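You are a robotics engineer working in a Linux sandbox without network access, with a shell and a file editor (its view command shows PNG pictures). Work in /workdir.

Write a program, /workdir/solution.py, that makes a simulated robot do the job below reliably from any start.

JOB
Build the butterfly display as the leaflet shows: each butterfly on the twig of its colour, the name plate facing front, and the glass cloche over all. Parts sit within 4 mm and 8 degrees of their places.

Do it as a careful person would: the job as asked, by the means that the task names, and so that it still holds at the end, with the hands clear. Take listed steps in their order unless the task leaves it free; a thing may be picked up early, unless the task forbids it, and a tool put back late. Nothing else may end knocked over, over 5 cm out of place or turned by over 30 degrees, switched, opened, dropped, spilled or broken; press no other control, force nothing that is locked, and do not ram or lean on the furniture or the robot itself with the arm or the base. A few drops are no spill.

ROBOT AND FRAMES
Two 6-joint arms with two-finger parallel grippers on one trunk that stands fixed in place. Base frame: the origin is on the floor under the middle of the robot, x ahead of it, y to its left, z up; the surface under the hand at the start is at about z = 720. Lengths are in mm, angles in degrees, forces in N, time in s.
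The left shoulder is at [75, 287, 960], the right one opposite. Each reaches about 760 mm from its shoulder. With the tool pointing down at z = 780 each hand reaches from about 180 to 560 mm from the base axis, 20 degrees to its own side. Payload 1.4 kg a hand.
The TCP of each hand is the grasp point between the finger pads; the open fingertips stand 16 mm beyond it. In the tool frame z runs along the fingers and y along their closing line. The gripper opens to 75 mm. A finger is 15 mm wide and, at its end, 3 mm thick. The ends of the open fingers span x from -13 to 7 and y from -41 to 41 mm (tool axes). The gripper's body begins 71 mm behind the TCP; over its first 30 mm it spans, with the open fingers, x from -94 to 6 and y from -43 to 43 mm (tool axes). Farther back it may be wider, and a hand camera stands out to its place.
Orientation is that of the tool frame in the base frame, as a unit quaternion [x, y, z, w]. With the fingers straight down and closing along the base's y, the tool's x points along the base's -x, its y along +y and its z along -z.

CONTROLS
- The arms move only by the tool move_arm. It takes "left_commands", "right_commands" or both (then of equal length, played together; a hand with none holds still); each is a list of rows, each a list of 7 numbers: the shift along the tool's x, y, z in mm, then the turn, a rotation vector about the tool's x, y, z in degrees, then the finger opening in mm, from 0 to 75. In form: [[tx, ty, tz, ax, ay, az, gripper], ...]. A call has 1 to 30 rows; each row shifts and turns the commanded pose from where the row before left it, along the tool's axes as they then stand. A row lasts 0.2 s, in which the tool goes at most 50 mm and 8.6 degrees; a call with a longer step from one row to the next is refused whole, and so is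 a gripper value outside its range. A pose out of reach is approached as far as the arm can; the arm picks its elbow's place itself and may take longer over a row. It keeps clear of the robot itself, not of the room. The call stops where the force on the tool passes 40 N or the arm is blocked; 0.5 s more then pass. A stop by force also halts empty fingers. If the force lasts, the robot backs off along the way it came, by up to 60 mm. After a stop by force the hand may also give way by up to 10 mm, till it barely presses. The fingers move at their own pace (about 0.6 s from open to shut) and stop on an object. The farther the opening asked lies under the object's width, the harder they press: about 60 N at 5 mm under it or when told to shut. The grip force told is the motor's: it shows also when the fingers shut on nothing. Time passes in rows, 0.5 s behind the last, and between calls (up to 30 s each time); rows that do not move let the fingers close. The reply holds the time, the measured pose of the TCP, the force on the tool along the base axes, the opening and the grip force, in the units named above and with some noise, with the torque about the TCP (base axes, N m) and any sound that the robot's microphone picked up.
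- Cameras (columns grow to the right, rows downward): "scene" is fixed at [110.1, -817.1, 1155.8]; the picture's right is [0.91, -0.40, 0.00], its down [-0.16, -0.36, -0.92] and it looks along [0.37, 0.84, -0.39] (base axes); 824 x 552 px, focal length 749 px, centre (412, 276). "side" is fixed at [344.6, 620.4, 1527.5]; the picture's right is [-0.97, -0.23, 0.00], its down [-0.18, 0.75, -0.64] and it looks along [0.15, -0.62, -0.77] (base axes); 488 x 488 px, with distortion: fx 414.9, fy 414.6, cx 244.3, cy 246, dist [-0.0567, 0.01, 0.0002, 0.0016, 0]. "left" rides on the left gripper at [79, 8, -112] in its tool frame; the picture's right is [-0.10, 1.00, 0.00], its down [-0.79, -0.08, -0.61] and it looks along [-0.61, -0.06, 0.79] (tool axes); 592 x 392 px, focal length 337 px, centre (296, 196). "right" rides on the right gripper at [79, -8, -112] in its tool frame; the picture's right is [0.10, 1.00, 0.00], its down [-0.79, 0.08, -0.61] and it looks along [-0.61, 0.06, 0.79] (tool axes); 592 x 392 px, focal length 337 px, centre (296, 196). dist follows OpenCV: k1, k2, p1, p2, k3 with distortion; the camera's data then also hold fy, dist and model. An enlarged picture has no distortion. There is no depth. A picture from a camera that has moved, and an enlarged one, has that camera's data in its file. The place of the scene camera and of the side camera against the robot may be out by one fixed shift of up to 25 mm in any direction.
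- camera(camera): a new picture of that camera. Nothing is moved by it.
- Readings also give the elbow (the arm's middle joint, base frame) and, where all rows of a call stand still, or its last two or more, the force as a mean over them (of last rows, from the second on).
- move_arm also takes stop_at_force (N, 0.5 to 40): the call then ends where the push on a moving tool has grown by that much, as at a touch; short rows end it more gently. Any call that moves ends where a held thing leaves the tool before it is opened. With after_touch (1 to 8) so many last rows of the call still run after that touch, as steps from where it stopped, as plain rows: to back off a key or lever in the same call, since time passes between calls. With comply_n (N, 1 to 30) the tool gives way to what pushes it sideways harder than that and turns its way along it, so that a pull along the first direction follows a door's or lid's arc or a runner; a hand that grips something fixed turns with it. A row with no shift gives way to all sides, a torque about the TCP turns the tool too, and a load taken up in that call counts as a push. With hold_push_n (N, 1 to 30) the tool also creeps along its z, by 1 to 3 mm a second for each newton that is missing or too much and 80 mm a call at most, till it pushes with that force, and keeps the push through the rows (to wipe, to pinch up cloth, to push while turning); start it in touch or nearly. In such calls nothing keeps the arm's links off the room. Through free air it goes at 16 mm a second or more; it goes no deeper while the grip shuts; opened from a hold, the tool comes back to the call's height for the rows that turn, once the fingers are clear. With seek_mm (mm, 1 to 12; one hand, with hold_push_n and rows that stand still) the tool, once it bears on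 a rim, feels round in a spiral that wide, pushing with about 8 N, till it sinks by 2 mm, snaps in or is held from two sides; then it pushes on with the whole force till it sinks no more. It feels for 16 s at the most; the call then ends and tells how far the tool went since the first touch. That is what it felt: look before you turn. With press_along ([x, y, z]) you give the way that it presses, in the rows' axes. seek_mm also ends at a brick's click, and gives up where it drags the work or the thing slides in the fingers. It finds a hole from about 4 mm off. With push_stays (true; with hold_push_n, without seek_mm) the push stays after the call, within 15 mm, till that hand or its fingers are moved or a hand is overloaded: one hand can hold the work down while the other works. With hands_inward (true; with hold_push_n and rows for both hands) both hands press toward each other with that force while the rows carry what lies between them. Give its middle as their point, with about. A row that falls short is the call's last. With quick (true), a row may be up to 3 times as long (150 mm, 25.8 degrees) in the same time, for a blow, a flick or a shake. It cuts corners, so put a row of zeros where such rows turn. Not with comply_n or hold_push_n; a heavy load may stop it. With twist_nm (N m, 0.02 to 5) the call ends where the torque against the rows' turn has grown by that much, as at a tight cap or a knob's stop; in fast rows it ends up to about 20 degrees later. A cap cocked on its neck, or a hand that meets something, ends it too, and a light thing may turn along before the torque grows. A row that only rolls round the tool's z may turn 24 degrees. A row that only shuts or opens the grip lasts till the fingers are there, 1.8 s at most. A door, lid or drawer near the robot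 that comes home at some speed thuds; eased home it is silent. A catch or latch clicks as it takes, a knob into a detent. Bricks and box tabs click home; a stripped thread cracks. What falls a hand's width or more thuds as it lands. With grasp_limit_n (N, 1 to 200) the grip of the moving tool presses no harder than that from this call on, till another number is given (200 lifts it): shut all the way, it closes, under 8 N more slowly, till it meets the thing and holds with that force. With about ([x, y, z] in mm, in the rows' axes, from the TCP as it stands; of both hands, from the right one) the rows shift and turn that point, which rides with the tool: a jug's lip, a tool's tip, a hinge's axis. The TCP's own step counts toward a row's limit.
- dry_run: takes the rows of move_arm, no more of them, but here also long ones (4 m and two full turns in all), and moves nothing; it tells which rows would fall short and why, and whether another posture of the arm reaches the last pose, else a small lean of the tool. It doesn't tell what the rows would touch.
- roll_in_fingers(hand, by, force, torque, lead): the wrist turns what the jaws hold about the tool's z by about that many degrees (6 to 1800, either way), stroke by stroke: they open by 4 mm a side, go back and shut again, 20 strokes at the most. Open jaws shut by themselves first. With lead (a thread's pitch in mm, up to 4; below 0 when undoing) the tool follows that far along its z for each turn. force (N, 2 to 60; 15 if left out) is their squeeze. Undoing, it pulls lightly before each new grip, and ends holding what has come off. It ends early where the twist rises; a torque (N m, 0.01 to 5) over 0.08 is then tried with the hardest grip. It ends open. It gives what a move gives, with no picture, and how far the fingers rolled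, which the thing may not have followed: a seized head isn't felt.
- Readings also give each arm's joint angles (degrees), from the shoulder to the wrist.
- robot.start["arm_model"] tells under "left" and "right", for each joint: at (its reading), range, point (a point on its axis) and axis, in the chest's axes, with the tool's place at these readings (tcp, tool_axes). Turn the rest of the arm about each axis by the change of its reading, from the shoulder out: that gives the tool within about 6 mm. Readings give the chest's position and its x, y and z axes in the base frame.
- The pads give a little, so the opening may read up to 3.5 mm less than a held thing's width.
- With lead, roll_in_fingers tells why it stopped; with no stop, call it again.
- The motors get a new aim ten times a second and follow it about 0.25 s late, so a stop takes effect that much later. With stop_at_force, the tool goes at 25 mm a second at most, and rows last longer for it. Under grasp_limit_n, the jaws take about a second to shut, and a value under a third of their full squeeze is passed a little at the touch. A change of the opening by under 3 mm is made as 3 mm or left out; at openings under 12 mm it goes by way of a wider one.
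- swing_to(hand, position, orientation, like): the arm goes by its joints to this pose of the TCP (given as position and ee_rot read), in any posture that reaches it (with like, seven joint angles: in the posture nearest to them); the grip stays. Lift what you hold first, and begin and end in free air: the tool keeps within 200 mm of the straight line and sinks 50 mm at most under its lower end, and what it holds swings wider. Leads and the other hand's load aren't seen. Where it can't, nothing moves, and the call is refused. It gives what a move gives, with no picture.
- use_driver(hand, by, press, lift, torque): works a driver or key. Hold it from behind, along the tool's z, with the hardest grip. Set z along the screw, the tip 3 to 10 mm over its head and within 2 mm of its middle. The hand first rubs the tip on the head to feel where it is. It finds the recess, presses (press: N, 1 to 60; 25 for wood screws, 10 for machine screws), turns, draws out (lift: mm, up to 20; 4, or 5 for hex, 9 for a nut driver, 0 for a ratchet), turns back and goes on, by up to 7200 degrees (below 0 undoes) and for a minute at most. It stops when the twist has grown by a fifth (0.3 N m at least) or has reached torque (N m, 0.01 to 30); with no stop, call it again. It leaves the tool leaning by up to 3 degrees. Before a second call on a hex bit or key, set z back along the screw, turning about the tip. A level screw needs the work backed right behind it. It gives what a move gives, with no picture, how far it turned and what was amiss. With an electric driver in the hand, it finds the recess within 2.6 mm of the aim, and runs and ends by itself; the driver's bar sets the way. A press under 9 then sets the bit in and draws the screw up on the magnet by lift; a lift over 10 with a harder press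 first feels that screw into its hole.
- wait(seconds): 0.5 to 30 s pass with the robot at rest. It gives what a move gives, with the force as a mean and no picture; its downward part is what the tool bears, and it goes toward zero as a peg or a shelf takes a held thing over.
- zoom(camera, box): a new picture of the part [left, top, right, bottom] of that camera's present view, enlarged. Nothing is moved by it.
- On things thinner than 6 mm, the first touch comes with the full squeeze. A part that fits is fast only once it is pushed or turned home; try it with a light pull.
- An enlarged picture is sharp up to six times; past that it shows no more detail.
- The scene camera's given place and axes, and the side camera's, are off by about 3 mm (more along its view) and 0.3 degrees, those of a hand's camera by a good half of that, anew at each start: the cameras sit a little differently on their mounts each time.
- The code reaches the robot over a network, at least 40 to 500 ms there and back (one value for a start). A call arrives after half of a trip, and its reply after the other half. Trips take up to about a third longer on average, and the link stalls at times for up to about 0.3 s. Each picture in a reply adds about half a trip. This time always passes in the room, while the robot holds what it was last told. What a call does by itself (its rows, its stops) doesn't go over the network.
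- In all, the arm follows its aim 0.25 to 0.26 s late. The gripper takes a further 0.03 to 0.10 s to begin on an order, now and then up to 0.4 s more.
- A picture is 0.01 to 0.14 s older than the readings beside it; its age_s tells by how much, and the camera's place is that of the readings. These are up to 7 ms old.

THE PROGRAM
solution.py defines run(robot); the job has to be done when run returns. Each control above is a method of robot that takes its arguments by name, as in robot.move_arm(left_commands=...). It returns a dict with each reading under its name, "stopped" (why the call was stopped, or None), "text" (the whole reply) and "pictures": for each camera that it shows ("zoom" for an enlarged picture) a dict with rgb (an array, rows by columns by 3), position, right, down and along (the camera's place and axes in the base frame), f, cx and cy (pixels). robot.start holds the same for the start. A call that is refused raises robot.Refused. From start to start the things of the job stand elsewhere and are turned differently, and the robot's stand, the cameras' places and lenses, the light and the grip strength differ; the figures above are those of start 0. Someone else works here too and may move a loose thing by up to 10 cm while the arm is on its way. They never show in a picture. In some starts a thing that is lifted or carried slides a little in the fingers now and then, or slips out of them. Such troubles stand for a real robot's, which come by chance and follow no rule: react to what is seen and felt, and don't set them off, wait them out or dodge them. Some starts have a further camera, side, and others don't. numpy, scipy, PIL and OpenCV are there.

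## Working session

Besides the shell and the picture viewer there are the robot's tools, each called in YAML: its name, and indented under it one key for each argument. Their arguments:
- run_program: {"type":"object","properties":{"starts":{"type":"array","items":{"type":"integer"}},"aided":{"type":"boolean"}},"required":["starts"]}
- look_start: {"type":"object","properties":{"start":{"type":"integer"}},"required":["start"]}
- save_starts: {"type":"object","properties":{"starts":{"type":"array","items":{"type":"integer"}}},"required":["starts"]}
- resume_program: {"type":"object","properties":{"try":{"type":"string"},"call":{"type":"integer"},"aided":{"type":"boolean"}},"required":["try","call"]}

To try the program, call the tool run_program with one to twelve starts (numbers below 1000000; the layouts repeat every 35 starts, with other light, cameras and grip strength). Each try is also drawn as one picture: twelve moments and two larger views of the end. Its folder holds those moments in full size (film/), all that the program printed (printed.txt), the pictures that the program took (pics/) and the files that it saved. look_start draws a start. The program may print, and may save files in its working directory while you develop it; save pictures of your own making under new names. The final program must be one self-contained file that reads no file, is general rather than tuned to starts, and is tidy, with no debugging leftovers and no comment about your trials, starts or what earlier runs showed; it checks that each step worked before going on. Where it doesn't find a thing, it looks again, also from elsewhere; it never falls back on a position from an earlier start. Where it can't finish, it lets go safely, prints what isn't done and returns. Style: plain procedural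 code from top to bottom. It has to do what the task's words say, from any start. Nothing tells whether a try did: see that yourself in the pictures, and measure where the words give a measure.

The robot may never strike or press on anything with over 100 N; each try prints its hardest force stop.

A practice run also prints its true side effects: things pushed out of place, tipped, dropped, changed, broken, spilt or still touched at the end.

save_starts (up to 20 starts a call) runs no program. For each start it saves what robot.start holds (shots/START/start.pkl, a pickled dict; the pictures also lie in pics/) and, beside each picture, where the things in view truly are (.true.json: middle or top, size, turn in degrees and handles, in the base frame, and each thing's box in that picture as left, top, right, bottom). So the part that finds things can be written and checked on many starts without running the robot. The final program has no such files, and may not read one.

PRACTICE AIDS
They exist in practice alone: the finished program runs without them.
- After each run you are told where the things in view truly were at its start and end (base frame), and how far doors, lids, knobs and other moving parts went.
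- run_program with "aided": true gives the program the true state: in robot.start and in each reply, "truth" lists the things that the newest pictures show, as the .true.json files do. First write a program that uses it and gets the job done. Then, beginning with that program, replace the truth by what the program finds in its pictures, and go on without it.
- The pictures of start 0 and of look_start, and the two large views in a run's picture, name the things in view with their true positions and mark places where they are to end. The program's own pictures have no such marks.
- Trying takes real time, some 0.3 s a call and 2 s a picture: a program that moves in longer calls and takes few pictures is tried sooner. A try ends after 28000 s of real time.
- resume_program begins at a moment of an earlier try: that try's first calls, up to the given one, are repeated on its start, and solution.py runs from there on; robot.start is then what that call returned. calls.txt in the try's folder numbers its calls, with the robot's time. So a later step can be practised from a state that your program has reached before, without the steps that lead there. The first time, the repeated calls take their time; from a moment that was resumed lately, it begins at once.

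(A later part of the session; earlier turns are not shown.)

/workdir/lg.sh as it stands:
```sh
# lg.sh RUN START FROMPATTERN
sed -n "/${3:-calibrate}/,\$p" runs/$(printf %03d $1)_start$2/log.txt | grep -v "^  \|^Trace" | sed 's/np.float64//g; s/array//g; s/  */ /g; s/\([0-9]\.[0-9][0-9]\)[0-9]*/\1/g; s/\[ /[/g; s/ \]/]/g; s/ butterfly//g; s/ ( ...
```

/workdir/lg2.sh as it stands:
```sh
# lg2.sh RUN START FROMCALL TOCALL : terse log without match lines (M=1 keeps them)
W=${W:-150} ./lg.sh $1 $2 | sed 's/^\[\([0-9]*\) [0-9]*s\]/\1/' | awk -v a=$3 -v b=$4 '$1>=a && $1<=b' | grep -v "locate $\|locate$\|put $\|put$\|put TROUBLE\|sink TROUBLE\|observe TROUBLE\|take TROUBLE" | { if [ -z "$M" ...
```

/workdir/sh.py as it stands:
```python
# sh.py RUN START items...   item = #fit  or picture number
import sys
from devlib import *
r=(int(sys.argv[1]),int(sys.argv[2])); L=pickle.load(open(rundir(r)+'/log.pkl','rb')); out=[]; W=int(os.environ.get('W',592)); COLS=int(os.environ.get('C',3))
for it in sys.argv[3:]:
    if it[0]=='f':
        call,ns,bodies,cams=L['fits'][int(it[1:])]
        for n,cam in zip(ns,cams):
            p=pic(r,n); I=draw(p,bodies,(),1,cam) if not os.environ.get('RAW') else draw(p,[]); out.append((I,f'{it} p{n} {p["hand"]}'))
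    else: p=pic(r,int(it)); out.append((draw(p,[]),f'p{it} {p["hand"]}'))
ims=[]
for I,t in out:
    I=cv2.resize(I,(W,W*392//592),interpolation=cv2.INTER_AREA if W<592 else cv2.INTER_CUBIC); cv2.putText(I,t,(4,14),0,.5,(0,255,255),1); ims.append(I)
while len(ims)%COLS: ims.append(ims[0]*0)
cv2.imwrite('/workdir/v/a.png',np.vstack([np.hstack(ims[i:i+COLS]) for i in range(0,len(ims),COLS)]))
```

run_program:
  starts: [148,151,152,161,142,157]

```text
start 148: the program ran to its end; ended at 1395 s after 897 calls; force stops 0; side effects: none; picture: runs/036_start148/film.png
truly, at the start (base frame, mm): round cloche base middle [464.0, -59.0, 747.0], turned -89.0 degrees; lower branch middle [269.0, 116.0, 741.0], turned 113.0 degrees; blue butterfly middle [447.0, -319.0, 763.0], turned -89.0 degrees; orange butterfly middle [523.0, -348.0, 763.0], turned -89.0 degrees; white butterfly middle [373.0, -365.0, 763.0], turned -89.0 degrees; green butterfly middle [521.0, -198.0, 763.0], turned -89.0 degrees; upper branch middle [503.0, 124.0, 764.0], turned 131.0 degrees; yellow butterfly middle [374.0, -440.0, 763.0], turned -89.0 degrees; red butterfly middle [522.0, -273.0, 763.0], turned -89.0 degrees; pink butterfly middle [372.0, -290.0, 763.0], turned -89.0 degrees; teal butterfly middle [449.0, -394.0, 763.0], turned -89.0 degrees; purple butterfly middle [446.0, -244.0, 763.0], turned -89.0 degrees; snail shell middle [406.0, 284.0, 744.0], turned 8.0 degrees; toadstool middle [464.0, 411.0, 741.0], turned 143.0 degrees; fir cone middle [362.0, 417.0, 742.0], turned 171.0 degrees; butterfly name plate middle [324.0, -61.0, 748.0], turned -89.0 degrees
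truly, at the end (base frame, mm): round cloche base middle [464.0, -59.0, 747.0], turned -89.0 degrees; lower branch middle [484.0, -59.0, 784.0], turned -90.0 degrees; blue butterfly middle [467.0, -5.0, 816.0], turned -91.0 degrees; orange butterfly middle [466.0, -110.0, 816.0], turned -90.0 degrees; white butterfly middle [510.0, -32.0, 816.0], turned -90.0 degrees; green butterfly middle [507.0, -82.0, 816.0], turned -89.0 degrees; upper branch middle [465.0, -59.0, 837.0], turned -89.0 degrees; yellow butterfly middle [440.0, -31.0, 870.0], turned -89.0 degrees; red butterfly middle [441.0, -88.0, 870.0], turned -89.0 degrees; pink butterfly middle [488.0, -26.0, 870.0], turned -95.0 degrees; teal butterfly middle [491.0, -93.0, 870.0], turned -91.0 degrees; purple butterfly middle [466.0, -57.0, 889.0], turned -91.0 degrees; snail shell middle [429.0, -59.0, 773.0], turned -8.0 degrees; toadstool middle [429.0, -16.0, 778.0], turned 69.0 degrees; fir cone middle [430.0, -102.0, 779.0], turned -15.0 degrees; butterfly name plate middle [404.0, -59.0, 771.0], turned -89.0 degrees

start 151: the program ran to its end; ended at 2667 s after 1441 calls; force stops 0; side effects: none; picture: runs/036_start151/film.png
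truly, at the start (base frame, mm): round cloche base middle [477.0, -49.0, 747.0], turned -91.0 degrees; lower branch middle [318.0, 119.0, 746.0], turned 145.0 degrees; blue butterfly middle [452.0, -308.0, 763.0], turned -91.0 degrees; orange butterfly middle [527.0, -340.0, 763.0], turned -91.0 degrees; white butterfly middle [377.0, -352.0, 763.0], turned -91.0 degrees; green butterfly middle [530.0, -190.0, 763.0], turned -91.0 degrees; upper branch middle [600.0, 137.0, 764.0], turned -125.0 degrees; yellow butterfly middle [375.0, -427.0, 763.0], turned -91.0 degrees; red butterfly middle [528.0, -265.0, 763.0], turned -91.0 degrees; pink butterfly middle [378.0, -277.0, 763.0], turned -91.0 degrees; teal butterfly middle [451.0, -383.0, 763.0], turned -91.0 degrees; purple butterfly middle [454.0, -233.0, 763.0], turned -91.0 degrees; snail shell middle [388.0, 392.0, 744.0], turned 78.0 degrees; toadstool middle [281.0, 268.0, 740.0], turned 41.0 degrees; fir cone middle [489.0, 173.0, 751.0], turned -105.0 degrees; butterfly name plate middle [337.0, -46.0, 748.0], turned -91.0 degrees
truly, at the end (base frame, mm): round cloche base middle [477.0, -49.0, 747.0], turned -91.0 degrees; lower branch middle [498.0, -50.0, 784.0], turned -91.0 degrees; blue butterfly middle [484.0, 3.0, 816.0], turned -92.0 degrees; orange butterfly middle [479.0, -100.0, 816.0], turned -91.0 degrees; white butterfly middle [523.0, -25.0, 816.0], turned -88.0 degrees; green butterfly middle [521.0, -75.0, 816.0], turned -90.0 degrees; upper branch middle [479.0, -49.0, 837.0], turned -91.0 degrees; yellow butterfly middle [455.0, -18.0, 870.0], turned -89.0 degrees; red butterfly middle [454.0, -80.0, 870.0], turned -94.0 degrees; pink butterfly middle [504.0, -14.0, 870.0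], turned -86.0 degrees; teal butterfly middle [504.0, -84.0, 870.0], turned -90.0 degrees; purple butterfly middle [481.0, -48.0, 889.0], turned -92.0 degrees; snail shell middle [443.0, -48.0, 773.0], turned 62.0 degrees; toadstool middle [444.0, -5.0, 778.0], turned 53.0 degrees; fir cone middle [442.0, -91.0, 779.0], turned 93.0 degrees; butterfly name plate middle [418.0, -48.0, 771.0], turned -91.0 degrees
abort at yellow butterfly

start 152: the program ran to its end; ended at 1245 s after 879 calls; force stops 0; side effects: none; picture: runs/036_start152/film.png
truly, at the start (base frame, mm): round cloche base middle [518.0, -60.0, 747.0], turned -90.0 degrees; lower branch middle [376.0, 158.0, 754.0], turned 20.0 degrees; blue butterfly middle [498.0, -320.0, 763.0], turned -90.0 degrees; orange butterfly middle [573.0, -350.0, 763.0], turned -90.0 degrees; white butterfly middle [423.0, -365.0, 763.0], turned -90.0 degrees; green butterfly middle [573.0, -200.0, 763.0], turned -90.0 degrees; upper branch middle [537.0, 133.0, 764.0], turned 36.0 degrees; yellow butterfly middle [423.0, -440.0, 763.0], turned -90.0 degrees; red butterfly middle [573.0, -275.0, 763.0], turned -90.0 degrees; pink butterfly middle [423.0, -290.0, 763.0], turned -90.0 degrees; teal butterfly middle [498.0, -395.0, 763.0], turned -90.0 degrees; purple butterfly middle [498.0, -245.0, 763.0], turned -90.0 degrees; snail shell middle [374.0, 225.0, 744.0], turned 38.0 degrees; toadstool middle [379.0, 355.0, 750.0], turned 12.0 degrees; fir cone middle [474.0, 427.0, 742.0], turned -4.0 degrees; butterfly name plate middle [378.0, -60.0, 748.0], turned -90.0 degrees
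truly, at the end (base frame, mm): round cloche base middle [518.0, -60.0, 747.0], turned -90.0 degrees; lower branch middle [538.0, -60.0, 784.0], turned -91.0 degrees; blue butterfly middle [521.0, -9.0, 816.0], turned -91.0 degrees; orange butterfly middle [521.0, -113.0, 816.0], turned -91.0 degrees; white butterfly middle [564.0, -36.0, 816.0], turned -91.0 degrees; green butterfly middle [561.0, -87.0, 816.0], turned -91.0 degrees; upper branch middle [519.0, -60.0, 837.0], turned -89.0 degrees; yellow butterfly middle [495.0, -30.0, 870.0], turned -91.0 degrees; red butterfly middle [494.0, -91.0, 870.0], turned -88.0 degrees; pink butterfly middle [542.0, -27.0, 870.0], turned -86.0 degrees; teal butterfly middle [544.0, -94.0, 870.0], turned -90.0 degrees; purple butterfly middle [522.0, -60.0, 889.0], turned -90.0 degrees; snail shell middle [484.0, -61.0, 773.0], turned 135.0 degrees; toadstool middle [484.0, -17.0, 778.0], turned 136.0 degrees; fir cone middle [484.0, -103.0, 779.0], turned -130.0 degrees; butterfly name plate middle [458.0, -60.0, 771.0], turned -90.0 degrees

start 161: the program ran to its end; ended at 1380 s after 897 calls; force stops 0; side effects: none; picture: runs/036_start161/film.png
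truly, at the start (base frame, mm): round cloche base middle [481.0, -42.0, 747.0], turned -90.0 degrees; lower branch middle [292.0, 132.0, 743.0], turned 99.0 degrees; blue butterfly middle [462.0, -302.0, 763.0], turned -90.0 degrees; orange butterfly middle [537.0, -332.0, 763.0], turned -90.0 degrees; white butterfly middle [387.0, -348.0, 763.0], turned -90.0 degrees; green butterfly middle [536.0, -182.0, 763.0], turned -90.0 degrees; upper branch middle [504.0, 132.0, 756.0], turned 6.0 degrees; yellow butterfly middle [387.0, -423.0, 763.0], turned -90.0 degrees; red butterfly middle [537.0, -257.0, 763.0], turned -90.0 degrees; pink butterfly middle [387.0, -273.0, 763.0], turned -90.0 degrees; teal butterfly middle [462.0, -377.0, 763.0], turned -90.0 degrees; purple butterfly middle [461.0, -227.0, 763.0], turned -90.0 degrees; snail shell middle [389.0, 436.0, 731.0], turned 172.0 degrees; toadstool middle [423.0, 283.0, 750.0], turned 115.0 degrees; fir cone middle [400.0, 183.0, 751.0], turned 118.0 degrees; butterfly name plate middle [341.0, -43.0, 748.0], turned -90.0 degrees
truly, at the end (base frame, mm): round cloche base middle [481.0, -42.0, 747.0], turned -90.0 degrees; lower branch middle [501.0, -43.0, 784.0], turned -90.0 degrees; blue butterfly middle [483.0, 10.0, 816.0], turned -90.0 degrees; orange butterfly middle [486.0, -96.0, 816.0], turned -89.0 degrees; white butterfly middle [525.0, -19.0, 816.0], turned -89.0 degrees; green butterfly middle [524.0, -68.0, 816.0], turned -90.0 degrees; upper branch middle [482.0, -42.0, 837.0], turned -90.0 degrees; yellow butterfly middle [456.0, -12.0, 870.0], turned -94.0 degrees; red butterfly middle [458.0, -71.0, 870.0], turned -89.0 degrees; pink butterfly middle [507.0, -10.0, 870.0], turned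 -89.0 degrees; teal butterfly middle [505.0, -76.0, 870.0], turned -91.0 degrees; purple butterfly middle [485.0, -41.0, 889.0], turned -90.0 degrees; snail shell middle [448.0, -43.0, 773.0], turned 73.0 degrees; toadstool middle [447.0, 1.0, 778.0], turned -68.0 degrees; fir cone middle [448.0, -85.0, 779.0], turned -172.0 degrees; butterfly name plate middle [422.0, -43.0, 771.0], turned -90.0 degrees

start 142: the program ran to its end; ended at 1377 s after 879 calls; force stops 0; side effects: none; picture: runs/036_start142/film.png
truly, at the start (base frame, mm): round cloche base middle [512.0, -90.0, 747.0], turned -89.0 degrees; lower branch middle [439.0, 98.0, 765.0], turned -89.0 degrees; blue butterfly middle [499.0, -350.0, 763.0], turned -89.0 degrees; orange butterfly middle [575.0, -379.0, 763.0], turned -89.0 degrees; white butterfly middle [425.0, -397.0, 763.0], turned -89.0 degrees; green butterfly middle [571.0, -229.0, 763.0], turned -89.0 degrees; upper branch middle [633.0, 88.0, 764.0], turned -171.0 degrees; yellow butterfly middle [427.0, -472.0, 763.0], turned -89.0 degrees; red butterfly middle [573.0, -304.0, 763.0], turned -89.0 degrees; pink butterfly middle [423.0, -322.0, 763.0], turned -89.0 degrees; teal butterfly middle [501.0, -425.0, 763.0], turned -89.0 degrees; purple butterfly middle [497.0, -275.0, 763.0], turned -89.0 degrees; snail shell middle [436.0, 367.0, 735.0], turned 30.0 degrees; toadstool middle [436.0, 250.0, 738.0], turned -101.0 degrees; fir cone middle [380.0, 194.0, 751.0], turned 5.0 degrees; butterfly name plate middle [372.0, -94.0, 748.0], turned -89.0 degrees
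truly, at the end (base frame, mm): round cloche base middle [512.0, -90.0, 747.0], turned -89.0 degrees; lower branch middle [532.0, -90.0, 784.0], turned -90.0 degrees; blue butterfly middle [514.0, -38.0, 816.0], turned -90.0 degrees; orange butterfly middle [515.0, -141.0, 816.0], turned -92.0 degrees; white butterfly middle [558.0, -63.0, 816.0], turned -89.0 degrees; green butterfly middle [557.0, -114.0, 816.0], turned -90.0 degrees; upper branch middle [513.0, -90.0, 837.0], turned -89.0 degrees; yellow butterfly middle [489.0, -60.0, 870.0], turned -88.0 degrees; red butterfly middle [491.0, -120.0, 870.0], turned -89.0 degrees; pink butterfly middle [537.0, -54.0, 870.0], turned -82.0 degrees; teal butterfly middle [539.0, -125.0, 870.0], turned -90.0 degrees; purple butterfly middle [517.0, -89.0, 889.0], turned -88.0 degrees; snail shell middle [478.0, -91.0, 773.0], turned -17.0 degrees; toadstool middle [477.0, -48.0, 778.0], turned -77.0 degrees; fir cone middle [480.0, -133.0, 779.0], turned 83.0 degrees; butterfly name plate middle [452.0, -91.0, 771.0], turned -89.0 degrees

start 157: the program ran to its end; ended at 1869 s after 1130 calls; force stops 0; side effects: none; picture: runs/036_start157/film.png
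truly, at the start (base frame, mm): round cloche base middle [522.0, 0.0, 747.0], turned -90.0 degrees; lower branch middle [387.0, 172.0, 750.0], turned -84.0 degrees; blue butterfly middle [502.0, -260.0, 763.0], turned -90.0 degrees; orange butterfly middle [577.0, -290.0, 763.0], turned -90.0 degrees; white butterfly middle [427.0, -305.0, 763.0], turned -90.0 degrees; green butterfly middle [577.0, -140.0, 763.0], turned -90.0 degrees; upper branch middle [641.0, 180.0, 764.0], turned -131.0 degrees; yellow butterfly middle [427.0, -380.0, 763.0], turned -90.0 degrees; red butterfly middle [577.0, -215.0, 763.0], turned -90.0 degrees; pink butterfly middle [427.0, -230.0, 763.0], turned -90.0 degrees; teal butterfly middle [502.0, -335.0, 763.0], turned -90.0 degrees; purple butterfly middle [502.0, -185.0, 763.0], turned -90.0 degrees; snail shell middle [497.0, 208.0, 744.0], turned -55.0 degrees; toadstool middle [511.0, 484.0, 741.0], turned 115.0 degrees; fir cone middle [377.0, 342.0, 751.0], turned 20.0 degrees; butterfly name plate middle [382.0, 0.0, 748.0], turned -90.0 degrees
truly, at the end (base frame, mm): round cloche base middle [522.0, 0.0, 747.0], turned -90.0 degrees; lower branch middle [543.0, 0.0, 784.0], turned -90.0 degrees; blue butterfly middle [528.0, 51.0, 816.0], turned -87.0 degrees; orange butterfly middle [527.0, -51.0, 816.0], turned -89.0 degrees; white butterfly middle [568.0, 27.0, 816.0], turned -89.0 degrees; green butterfly middle [566.0, -24.0, 816.0], turned -90.0 degrees; upper branch middle [524.0, -1.0, 837.0], turned -89.0 degrees; yellow butterfly middle [500.0, 30.0, 870.0], turned -85.0 degrees; red butterfly middle [501.0, -30.0, 870.0], turned -89.0 degrees; pink butterfly middle [548.0, 35.0, 870.0], turned -88.0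 degrees; teal butterfly middle [548.0, -36.0, 870.0], turned -89.0 degrees; purple butterfly middle [525.0, 0.0, 889.0], turned -89.0 degrees; snail shell middle [488.0, 0.0, 773.0], turned -28.0 degrees; toadstool middle [488.0, 43.0, 778.0], turned -157.0 degrees; fir cone middle [488.0, -43.0, 779.0], turned 46.0 degrees; butterfly name plate middle [462.0, 0.0, 771.0], turned -90.0 degrees
```

```bash
cd /workdir; for s in 148 151 152 161 142 157; do echo == $s; grep -hE "DROP|PRINT|ABORT| ! |STOP|is_seated cloche True" runs/036_start$s/log.txt | cut -c1-150; done; grep -h "=====" runs/036_start151/log.txt | tr '\n' ' ' | sed 's/=====//g; s/ butterfly//g'
```

```text
== 148
[280 480s] plan lower branch merit -14 left [ 5 -3 50] y150 p-70 STOP [-144.  142.  -33.   30.   26.  -97.] (3.9s)
[895 1389s] is_seated cloche True [ 0.8 -1.6  0.9  0.   0.   0. ] (0.0s)
[897 1395s] PRINT The display is complete.
[897 1395s] PRINT calls 897 robot time 1395 real 1782 cpu 148 rss 504
== 151
[196 371s] plan toadstool merit -53 left [ 1  0 18] y-20 p130 STOP [ -6. 236.   2. 142.  75. -21.] (4.2s)
[222 424s] plan toadstool merit -30 right [ 1  0 17] y-180 p-110 STOP [-147. -440.  -32.  -65.   55.   83.] (2.4s)
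[272 521s] PRINT toadstool: it does not sit in the fingers as expected; trying again
[279 530s] PRINT toadstool: it does not sit in the fingers as expected; trying again
[285 539s] PRINT toadstool: it does not sit in the fingers as expected; trying again
[291 547s] PRINT toadstool: it does not sit in the fingers as expected; trying again
[297 555s] PRINT toadstool: it does not sit in the fingers as expected; trying again
[298 558s] plan toadstool merit -23 right [ 3  0 23] y-177 p-52 STOP [-135. -407.  -32.   89.   33. -114.] (2.2s)
[322 610s] PRINT toadstool: the right hand met something
[394 732s] PRINT toadstool: it does not sit in the fingers as expected; trying again
[416 760s] PRINT toadstool: it does not sit in the fingers as expected; trying again
[434 784s] PRINT toadstool: it does not go in; trying again
[453 806s] PRINT toadstool: it does not sit in the fingers as expected; trying again
[796 1396s] PRINT pink butterfly: it does not go in; trying again
[823 1431s] PRINT pink butterfly: it does not sit in the fingers as expected; trying again
[825 1437s] plan pink butterfly merit -33 right [ 3 -3 19] y90 p29 STOP [ -20. -260.  -31.    0.    0.  -80.] (3.2s)
[928 1607s] PRINT yellow butterfly: it does not sit in the fingers as expected; trying again
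[1223 2178s] PRINT purple butterfly: it was not found
[1341 2443s] PRINT purple butterfly: the fingers did not shut on it
[1441 2666s] PRINT yellow butterfly: no grip reaches both the part and its seat
[1441 2666s] ABORT
[1441 2666s] PRINT calls 1441 robot time 2666 real 3048 cpu 340 rss 507
== 152
[473 691s] PRINT orange butterfly: it does not go in; trying again
[877 1239s] is_seated cloche True [-0.6 -1.7  0.7  0.  -0.  -0. ] (0.0s)
[879 1245s] PRINT The display is complete.
[879 1245s] PRINT calls 879 robot time 1245 real 1658 cpu 141 rss 509
== 161
[160 285s] PRINT snail: it does not go in; trying again
[484 754s] PRINT orange butterfly: it does not go in; trying again
[895 1374s] is_seated cloche True [ 0.2 -2.1 -0.4  0.   0.   0. ] (0.0s)
[897 1380s] PRINT The display is complete.
[897 1380s] PRINT calls 897 robot time 1380 real 1752 cpu 154 rss 510
== 142
[183 318s] plan toadstool merit -49 left [ 1  0 18] y10 p120 STOP [-151.  130.  -32.   49.   70.  -85.] (3.0s)
[772 1188s]    ! right None ["right hand out of reach, approached as far as the arm can: row 20 (row 20: the arm can't take that pose from this postur
[799 1241s]    ! left stopped in row 5 (left hand): the held thing left the tool; the commanded pose is now the measured one []
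[799 1241s] PRINT cloche: it is not in the fingers
[877 1370s] is_seated cloche True [  -0.7   -1.2    0.8    0.     0.  -100. ] (0.0s)
[879 1376s] PRINT The display is complete.
[879 1376s] PRINT calls 879 robot time 1376 real 1750 cpu 145 rss 519
== 157
[116 202s] PRINT fir cone: it does not go in; trying again
[328 672s] PRINT snail: no grip reaches both the part and its seat
[1128 1864s] is_seated cloche True [-0.2 -1.1 -0.1  0.   0.   0. ] (0.0s)
[1130 1869s] PRINT The display is complete.
[1130 1869s] PRINT calls 1130 robot time 1869 real 2312 cpu 384 rss 509
[75 138s]  fir cone [131 256s]  snail [185 346s]  toadstool [212 408s]  toadstool [240 467s]  toadstool [305 577s]  toadstool [322 610s]  name plate [362 673s]  toadstool [489 860s]  lower branch [544 964s]  blue [581 1025s]  white [623 1092s]  white [628 1102s]  green [667 1161s]  orange [720 1254s]  upper branch [759 1329s]  pink [856 1486s]  pink [900 1556s]  pink [905 1566s]  yellow [950 1636s]  yellow [955 1645s]  purple [994 1708s]  teal [1032 1768s]  red [1077 1848s]  purple [1223 2178s]  purple [1341 2443s]  purple [1355 2471s]  yellow 
```

```bash
cd /workdir && export OMP_NUM_THREADS=1 && W=170 ./lg2.sh 036 151 1068 1100; grep calibrate runs/036_start151/log.txt | cut -c1-330
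```

```text
[26 50s] calibrate (True, 'right', array([-0.27,  0.11,  0.19,  4.87, -1.23,  0.4 ]), array([16.83,  8.69]), array([-448.14,   42.89, -769.69,    0.11,   -0.74,    1.67]), array([-1.29,  2.92,  0.01, -0.09,  0.08,  0.29])) (58.1s)
[47 87s] calibrate (True, 'left', array([-0.17, -0.34, -0.76, -4.97, -1.5 ,  2.29]), array([-29.61,  -8.38]), array([-505.42,   50.2 , -763.23,    0.7 ,    0.37,    1.91]), array([ 0.78,  0.55, -0.44, -0.11, -0.19, -0.07])) (55.8s)sed: can't read runs/030_start151/log.txt: No such file or directory
```

```bash
cd /workdir && export OMP_NUM_THREADS=1 && W=170 ./lg2.sh 36 151 1068 1100; W=170 ./lg2.sh 36 151 1341 1362
```

```text
1077 follow_base [0. 0. 0. 0. 0. 0.] fit [0.2 -0.1 -0. 0. 0. -0.1] s0.85
1077 #346 base s0.87 tilt 0.0 yaw 0.0
1077 is_seated fir cone True [1.2 -0.2 -0.7 -3.9 -1.7 99.5]
1077 #348 base s0.87 tilt 0.0 yaw 0.0
1077 is_seated snail True [-1.4 0.3 1.3 1.5 1.5 75.3]
1077 #350 base s0.87 tilt 0.0 yaw 0.0
1077 is_seated name plate True [0.1 -0.6 -0.3 0.2 0.4 0.7]
1077 #352 base s0.88 tilt 0.0 yaw 0.0
1077 is_seated toadstool True [-4. -1.5 -0.8 -1.8 6.2 0.9]
1077 #354 lower branch s0.85 tilt 0.6 yaw 0.1
1077 is_seated blue True [1.5 -0.2 0.2 -0.5 2.1 -1.]
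1077 #356 lower branch s0.83 tilt 0.7 yaw 0.0
1077 is_seated white True [1. -0.2 -1. -0.6 0.4 1.4]
1077 #358 lower branch s0.83 tilt 0.5 yaw 0.1
1077 is_seated green True [-0.1 0.3 -0.1 -0.3 -0.6 0.6]
1077 #360 lower branch s0.83 tilt 0.7 yaw 0.0
1077 is_seated orange True [1.6 -0.4 0.8 -3.2 -2.6 0.8]
1077 #362 upper branch s0.74 tilt 0.4 yaw -0.1
1077 is_seated pink True [-0.5 -0.9 0.5 -3.9 0.5 4.7]
1077 #364 upper branch s0.79 tilt 0.3 yaw -0.1
1077 #366 upper branch s0.80 tilt 0.3 yaw -0.1
1077 #368 upper branch s0.80 tilt 0.3 yaw -0.1
1077 is_seated teal True [0.4 -1.5 -0.1 -1.6 1.9 1.1]
1077 #370 upper branch s0.79 tilt 0.3 yaw -0.1
1077 is_seated red True [0.3 -0.1 -0.1 2.7 0.6 -3.2]
1077 review
1077 ===== purple
1081 #372 upper branch s0.74 tilt 0.8 yaw 0.1
1081 guesses purple [0.44 0.42 0.41 0.41 0.39 0.36 0.31 0.28 0.18 0.16 0.15 0.03] (([-2., 51., 97.]), 'tilt 3')
1087 guesses purple [0.48 0.48 0.46 0.44 0.43 0.4 0.35 0.27 0.26 0.24 0.07 0.03 0.03 0.02 0.01] (([-4., -19., 151.]), 'tilt 128')
1091 guesses purple [0.49 0.47 0.44 0.43 0.4 0.37 0.3 0.28 0.26 0.25 0.1 0.07 0.06] (([1., -0., 125.]), 'tilt 3')
1096 guesses purple [0.35 0.14 0.13 0.09 0.08] (([-17., 100., 1.]), 'tilt 37')
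1341 PRINT purple: the fingers did not shut on it
1341 ===== purple
1345 guesses purple [0.49 0.44 0.44 0.4 0.34 0.09 0.07 0.03 0.02 0.02] (([65., -43., 3.]), 'tilt 136')
1351 guesses purple [0.45 0.41 0.41 0.4 0.38 0.37 0.32 0.31 0.26 0.2 0.04 0.04 0.03 0.02 0.02] (([34., -2., 102.]), 'tilt 44')
1355 guesses purple [0.6 0.51 0.39 0.32 0.28 0.25 0.24 0.23 0.22 0.21] (([3., 0., 124.]), 'tilt 3')
1355 is_seated purple True [0.4 -0.9 0.1 -2.3 0.7 -0.7]
1355 ===== yellow
1359 #404 upper branch s0.78 tilt 0.2 yaw -0.2
1359 guesses yellow [0.39 0.32 0.3 0.28 0.25 0.23 0.21 0.19 0.11 0.] (([45., -118., -25.]), 'tilt 63')
```

```bash
cd /workdir && export OMP_NUM_THREADS=1 && grep -E "match #(36[3-9]|37[1-3]|405) " runs/036_start151/log.txt | cut -c1-200; grep -E "match .* (yellow|purple) butterfly" runs/036_start151/log.txt | head -12 | cut -c1-200; W=500 C=4 python3 sh.py 36 151 f367 f373 f405
```

```text
[1077 1848s] match #363 [1070, 1072, 1075, 1077] pink butterfly [24.3 32.7 75.7 -4.2  0.4  4.6] d[-0.4 -0.5  0.4 -4.  -0.3  0.1] r0.58 s0.66 (0.2s)
[1077 1848s] match #365 [1070, 1072, 1075, 1077] yellow butterfly [-23.5  29.   75.   -3.2  -0.5  -2.5] d[-2.6 -1.3  0.2 -0.9  1.3  0.1] r0.22 s0.56 (0.3s)
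[1077 1848s] match #367 [1070, 1072, 1075, 1077] purple butterfly [ 3.2 -0.3 94.5 -3.   0.1  0.2] d[ 0.1  0.1 -0.5 -1.3  0.6  0.6] r0.38 s0.49 (0.3s)
[1077 1848s] match #369 [1070, 1072, 1075, 1077] teal butterfly [ 25.1 -35.7  75.5  -1.9   1.8   1. ] d[ 0.9 -1.   0.2 -2.2  3.7  0. ] r0.61 s0.57 (0.2s)
[1077 1848s] match #371 [1070, 1072, 1075, 1077] red butterfly [-23.  -30.   75.3   2.4   0.5  -3.3] d[ 0.5 -0.2  0.  -1.  -1.2 -0. ] r0.42 s0.51 (0.3s)
[1081 1861s] match #373 [1079, 1081] purple butterfly [ 4.1 -1.3 94.4 -3.6 -1.1  0.2] d[ 1.  -0.8 -0.6 -1.9 -0.7  0.5] r0.43 s0.61 (0.2s)
[1359 2479s] match #405 [1357, 1359] yellow butterfly [-22.6  29.9  74.8  -1.8  -1.6   2.6] d[-1.7 -0.4  0.   0.3  0.2  5.2] r0.26 s0.66 (0.2s)
[909 1574s] match #288 [907, 909] yellow butterfly [ -94.4 -381.3  -30.2    0.1   -0.2    0.3] d[ 0.1  0.5  0.4  0.4  0.4 -0.3] r0.81 s0.72 (0.3s)
[911 1579s] match #289 [911] yellow butterfly [ -95.9 -380.7  -31.4    0.1   -0.1   -0.1] d[-1.5  0.6 -1.2  0.   0.1 -0.4] r0.77 s0.82 (0.1s)
[913 1581s] match #290 [913] yellow butterfly [ -96.  -380.5  -31.6    0.2   -0.1   -0.2] d[-0.1  0.2 -0.2  0.   0.  -0.1] r0.76 s0.83 (0.1s)
[950 1636s] match #304 [949, 950] yellow butterfly [-24.7  29.7  75.8  -3.6   2.6   1.1] d[-0.4 -1.7  1.6 -2.2  3.3  0.8] r0.26 s0.64 (0.2s)
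[955 1645s] match #306 [953, 955] yellow butterfly [-21.6  31.4  75.1  -1.7  -1.6  -2.2] d[ 2.7  0.   0.9 -0.3 -1.  -2.5] r0.47 s0.66 (0.2s)
[959 1652s] match #307 [957, 959] purple butterfly [ -19.2 -186.1  -31.7   -0.1   -0.7    0.6] d[-1.  -0.2  0.3  0.2  0.3  0.5] r0.81 s0.76 (0.3s)
[961 1658s] match #308 [961] purple butterfly [ -20.2 -187.7  -32.1   -0.1   -0.1    0.3] d[-1.  -1.6 -0.5  0.   0.6 -0.3] r0.75 s0.85 (0.1s)
[963 1661s] match #309 [963] purple butterfly [ -20.4 -187.6  -32.9    0.     0.1    0.2] d[-0.2  0.1 -0.7  0.1  0.3 -0.1] r0.75 s0.82 (0.1s)
[994 1708s] match #319 [993, 994] purple butterfly [ 3.1  0.1 95.  -0.6  0.3 -0.2] d[-0.4 -0.2  0.1 -1.5 -0.3 -0.4] r0.41 s0.60 (0.2s)
[1077 1848s] match #365 [1070, 1072, 1075, 1077] yellow butterfly [-23.5  29.   75.   -3.2  -0.5  -2.5] d[-2.6 -1.3  0.2 -0.9  1.3  0.1] r0.22 s0.56 (0.3s)
[1077 1848s] match #367 [1070, 1072, 1075, 1077] purple butterfly [ 3.2 -0.3 94.5 -3.   0.1  0.2] d[ 0.1  0.1 -0.5 -1.3  0.6  0.6] r0.38 s0.49 (0.3s)
[1081 1861s] match #373 [1079, 1081] purple butterfly [ 4.1 -1.3 94.4 -3.6 -1.1  0.2] d[ 1.  -0.8 -0.6 -1.9 -0.7  0.5] r0.43 s0.61 (0.2s)
```

View /workdir/v/a.png

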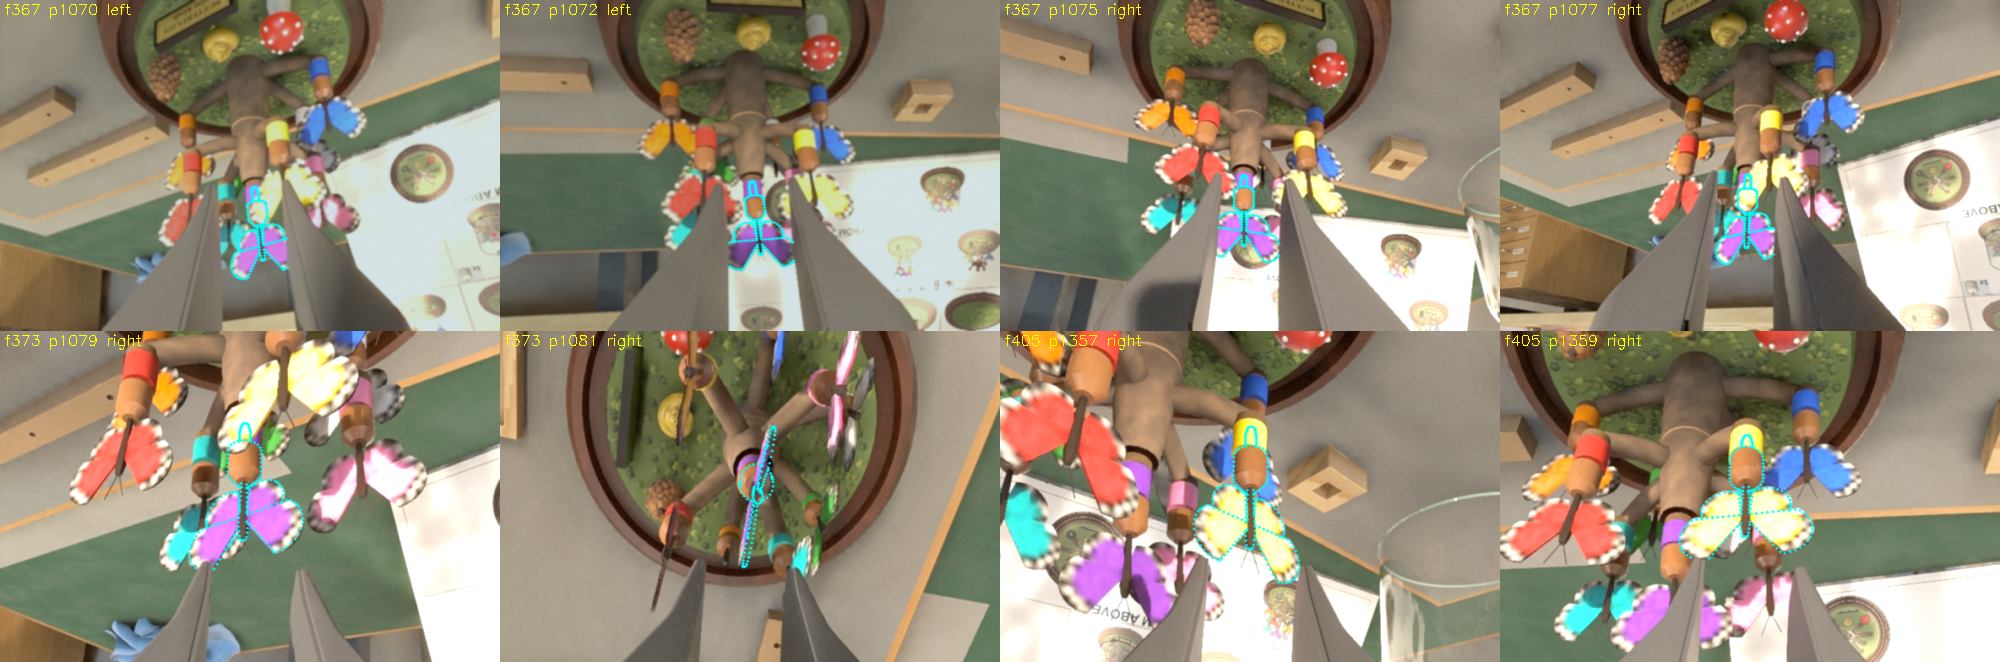

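```bash
cd /workdir && export OMP_NUM_THREADS=1 && sed -n '/^\[240 /,/^\[298 /p;/^\[362 /,/^\[489 /p' runs/036_start151/log.txt | grep -vE "put TROUBLE|observe TROUBLE|registered|is_seated|PRINT|locate" | cut -c1-150
```

```text
[240 467s] put  (20.0s)
[240 467s] ===== toadstool
[246 476s] match #55 [242, 244, 246] toadstool [-146.  -439.7  -31.2  -66.    53.4   80. ] d[ 0.3  0.2  0.3 -0.1 -3.1 -1.5] r0.87 s0.91 (0.2s)
[246 476s] plan toadstool merit -6 right [ 2  0 31] y-180 p-50  (0.4s)
[248 480s] match #56 [248] toadstool [-145.  -441.3  -31.8  -66.1   53.4   80. ] d[ 0.9 -1.6 -0.6 -0.1 -0.   0.1] r0.72 s0.73 (0.1s)
[250 483s] match #57 [250] toadstool [-144.8 -442.9  -32.6  -66.1   53.4   80.1] d[ 0.2 -1.6 -0.8  0.   0.   0. ] r0.71 s0.71 (0.1s)
[255 491s] take width 23.4 (12.7s)
[263 510s] fit_held #59 s0.85 d[-2.2  0.8  4.5  1.7  1.2  0.5] (0.1s)
[263 510s] observe off [-1.8 -0.5 27.1  1.5  1.5  0.4] drift [ 0.8 -0.5  2.7] (2.1s)
[267 514s] fit_held #61 s0.85 d[ 0.4  0.1  0.2  0.6  0.1 -3.3] (0.2s)
[267 514s] observe off [ 0.6  0.5 12.5  0.8 -0.3 -3.3] drift [ 0.3 -0.2  2.7] (2.4s)
[272 521s] fit_held #63 s0.62 d[ 0.4 -0.3 -0.4 -0.1 -0.4  0.9] (0.4s)
[272 521s] sink TROUBLE it does not sit in the fingers as expected
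[274 526s] plan toadstool merit -27 right [ 3  0 23] y-177 p-52  (0.3s)
[279 530s] fit_held #65 s0.51 d[ 0.2  0.2 -0.1  1.1 -0.1  0.8] (0.4s)
[280 534s] plan toadstool merit -27 right [ 3  0 23] y-177 p-52  (0.3s)
[285 539s] fit_held #67 s0.53 d[ 1.1 -0.1 -0.4 -0.2 -1.6  1.1] (0.6s)
[286 542s] plan toadstool merit -27 right [ 3  0 23] y-177 p-52  (0.3s)
[291 547s] fit_held #69 s0.52 d[ 1.  -1.1 -1.9 -1.5 -0.7 -0.2] (0.3s)
[292 550s] plan toadstool merit -25 right [ 3  0 23] y-177 p-52  (0.3s)
[297 555s] fit_held #71 s0.54 d[ 0.3 -0.4 -0.6 -0.7  0.1  1.2] (0.4s)
[298 558s] plan toadstool merit -23 right [ 3  0 23] y-177 p-52 STOP [-135. -407.  -32.   89.   33. -114.] (2.2s)
[362 673s] match #89 [361, 362] name plate [-59.3  -0.5  -8.6  -0.1  -1.5  -0.1] d[ 0.3 -0.5  0.4 -0.1 -1.5 -0.1] r0.69 s0.87 (0.1s)
[362 673s] ===== toadstool
[368 689s] match #90 [364, 366, 368] toadstool [-132.2 -404.8  -30.1   82.6   47.8 -116.5] d[-1.  -1.4  1.3  5.8  7.1 -2. ] r0.80 s0.83 (0.2s)
[368 689s] plan toadstool merit -1 right [ 2  0 31] y10 p40  (0.2s)
[370 693s] match #91 [370] toadstool [-133.5 -407.1  -30.7   82.6   47.4 -116.7] d[-1.3 -2.2 -0.7 -0.2  0.  -0.2] r0.80 s0.80 (0.1s)
[372 696s] match #92 [372] toadstool [-133.5 -407.1  -30.3   82.4   47.3 -116.8] d[-0.  -0.   0.4 -0.2  0.1 -0. ] r0.79 s0.80 (0.1s)
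[375 702s] take width 23.4 (11.2s)
[383 719s] fit_held #94 s0.79 d[ 0.1 -0.7  0.6 -1.5 -0.3  0.6] (0.2s)
[383 719s] observe off [-1.2 -1.1 22.8 -1.5 -0.2  0.8] drift [-0.6  0.6  1.6] (2.2s)
[386 722s] fit_held #96 s0.87 d[-0.2 -0.2  0.   0.2  0.8  0.2] (0.2s)
[386 722s] observe off [-0.  -1.3 12.6 -0.3  0.7  0.4] drift [-0.6  0.4  1.5] (2.4s)
[391 729s] fit_held #98 s0.77 d[ 0.9  0.4  0.3  0.1 -1.5 -0.3] (0.2s)
[391 729s] observe off [-0.  -0.4  4.   0.3 -1.5 -0.3] drift [-0.4  0.1  1.5] (3.3s)
[394 732s] fit_held #100 s0.54 d[-3.  -0.3  0.5  0.2  1.8  0.6] (0.5s)
[394 732s] sink TROUBLE it does not sit in the fingers as expected
[396 736s] plan toadstool merit 1 right [ 2  0 28] y9 p40  (0.2s)
[401 741s] fit_held #102 s0.80 d[ 0.1  0.3 -0.2 -0.  -0.3  0.4] (0.1s)
[401 741s] observe off [-0.5  1.7 21.7 -0.1 -0.3  0.6] drift [-1.1  0.7  1.7] (2.4s)
[406 748s] fit_held #104 s0.81 d[ 0.3 -0.  -0.1  0.2  0.3  0.9] (0.5s)
[406 748s] observe off [ 1.5  0.1 13.2  0.1  0.2  0.9] drift [-0.9  0.5  1.7] (2.8s)
[413 757s] fit_held #106 s0.78 d[ 0.5 -0.   0.2 -0.3 -1.1  1.9] (0.1s)
[413 757s] observe off [ 0.8 -0.   3.8 -0.3 -1.1  2.1] drift [-0.4 -0.2  1.9] (2.1s)
[416 760s] fit_held #108 s0.48 d[-2.6 -0.6  0.3 -0.2  1.9 -0.4] (0.3s)
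[416 760s] sink TROUBLE it does not sit in the fingers as expected
[418 765s] plan toadstool merit 1 right [ 2  0 28] y8 p40  (0.2s)
[423 770s] fit_held #110 s0.80 d[-0.2 -0.3  0.3 -0.4  0.2  0.7] (0.1s)
[423 770s] observe off [ 0.6 -0.5 20.1 -0.4  0.1  0.5] drift [-0.6  0.1  1.6] (2.2s)
[426 773s] fit_held #112 s0.78 d[-0.3  0.1 -0.3  0.2  0.1 -0.2] (0.1s)
[426 773s] observe off [ 0.  -0.7 13.  -0.3  0.3  0.3] drift [-0.2  0.1  1.5] (2.1s)
[430 777s] fit_held #114 s0.76 d[ 0.8 -0.3  0.3 -0.1 -1.4 -2.8] (0.1s)
[430 777s] observe off [ 0.   0.5  3.4 -0.4 -1.2 -2.4] drift [-0.8  0.8  1.6] (2.1s)
[433 780s] fit_held #116 s0.56 d[10.3  1.3 -4.5 -1.1  1.9 15.2] (0.3s)
[433 780s] observe off [ 9.4  1.9 -4.7 -1.4  2.3 15.7] drift [-0.8  0.5  1.6] (2.2s)
[434 784s] sink TROUBLE it does not go in
[436 787s] plan toadstool merit 1 right [ 2  0 28] y7 p40  (0.2s)
[442 793s] fit_held #118 s0.76 d[ 0.1  0.4  0.3 -0.2 -0.2 -1.5] (0.1s)
[442 793s] observe off [ 1.   1.4 21.8 -0.5 -0.1 -1.4] drift [-0.2 -0.3  1.5] (2.3s)
[446 798s] fit_held #120 s0.85 d[-0.4 -0.7  0.1  0.2 -0.   0.3] (0.2s)
[446 798s] observe off [-1.2 -0.  12.5  0.4  0.1  0.4] drift [-0.4  0.6  1.4] (2.3s)
[450 803s] fit_held #122 s0.77 d[ 1.3  0.7  0.2  0.2 -1.3  0.9] (0.1s)
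[450 803s] observe off [ 1.4  0.5  3.7  0.7 -1.3  1.3] drift [-0.8  0.5  1.6] (4.1s)
[453 806s] fit_held #124 s0.56 d[-2.5 -0.4  0.1 -0.1  2.2 -0.2] (0.3s)
[453 806s] sink TROUBLE it does not sit in the fingers as expected
[455 811s] plan toadstool merit 1 right [ 2  0 28] y8 p40  (0.2s)
[460 816s] fit_held #126 s0.82 d[ 0.2  0.3 -0.2 -0.2 -0.3 -0.1] (0.1s)
[460 816s] observe off [ 0.4  0.1 21.5 -0.2 -0.1  0.1] drift [-0.3  0.2  1.5] (2.4s)
[463 819s] fit_held #128 s0.80 d[ 0.4 -0.1  0.1 -0.1  0.4 -0.1] (0.2s)
[463 819s] observe off [-0.5 -0.3 12.9 -0.7  0.3 -0.4] drift [-0.5  0.   1.4] (2.0s)
[471 829s] fit_held #130 s0.80 d[ 0.2  0.3  0.2  0.1 -1.1 -0.6] (0.1s)
[471 829s] observe off [ 0.1 -0.5  4.1  0.4 -1.3 -0.5] drift [-0.2  0.1  1.5] (2.9s)
[474 832s] fit_held #132 s0.71 d[-0.   0.2 -0.4  0.   0.5 -0.1] (0.1s)
[474 832s] observe off [-0.4 -0.2 -0.4  0.2  0.4 -0. ] drift [-0.4  0.2  1.8] (2.9s)
[474 832s] sink [-0.5 -0.5 -0.3] (18.4s)
[477 839s] put  (34.5s)
[479 839s] match #134 [478, 479] toadstool [-31.3  43.8 -10.3   0.3   0.3   1.2] d[ 2.7  0.8 -1.6  0.3  0.3  1.2] r0.58 s0.52 (0.1s)
[489 860s] follow_base [0. 0. 0. 0. 0. 0.] fit [-0.3 -0.2 -0.  -0.  -0.  -0. ] s0.83 (0.1s)
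```

```bash
cd /workdir && export OMP_NUM_THREADS=1 && W=480 C=4 python3 sh.py 36 151 f63 f65 f100 f116
```

```text
(no output)
```

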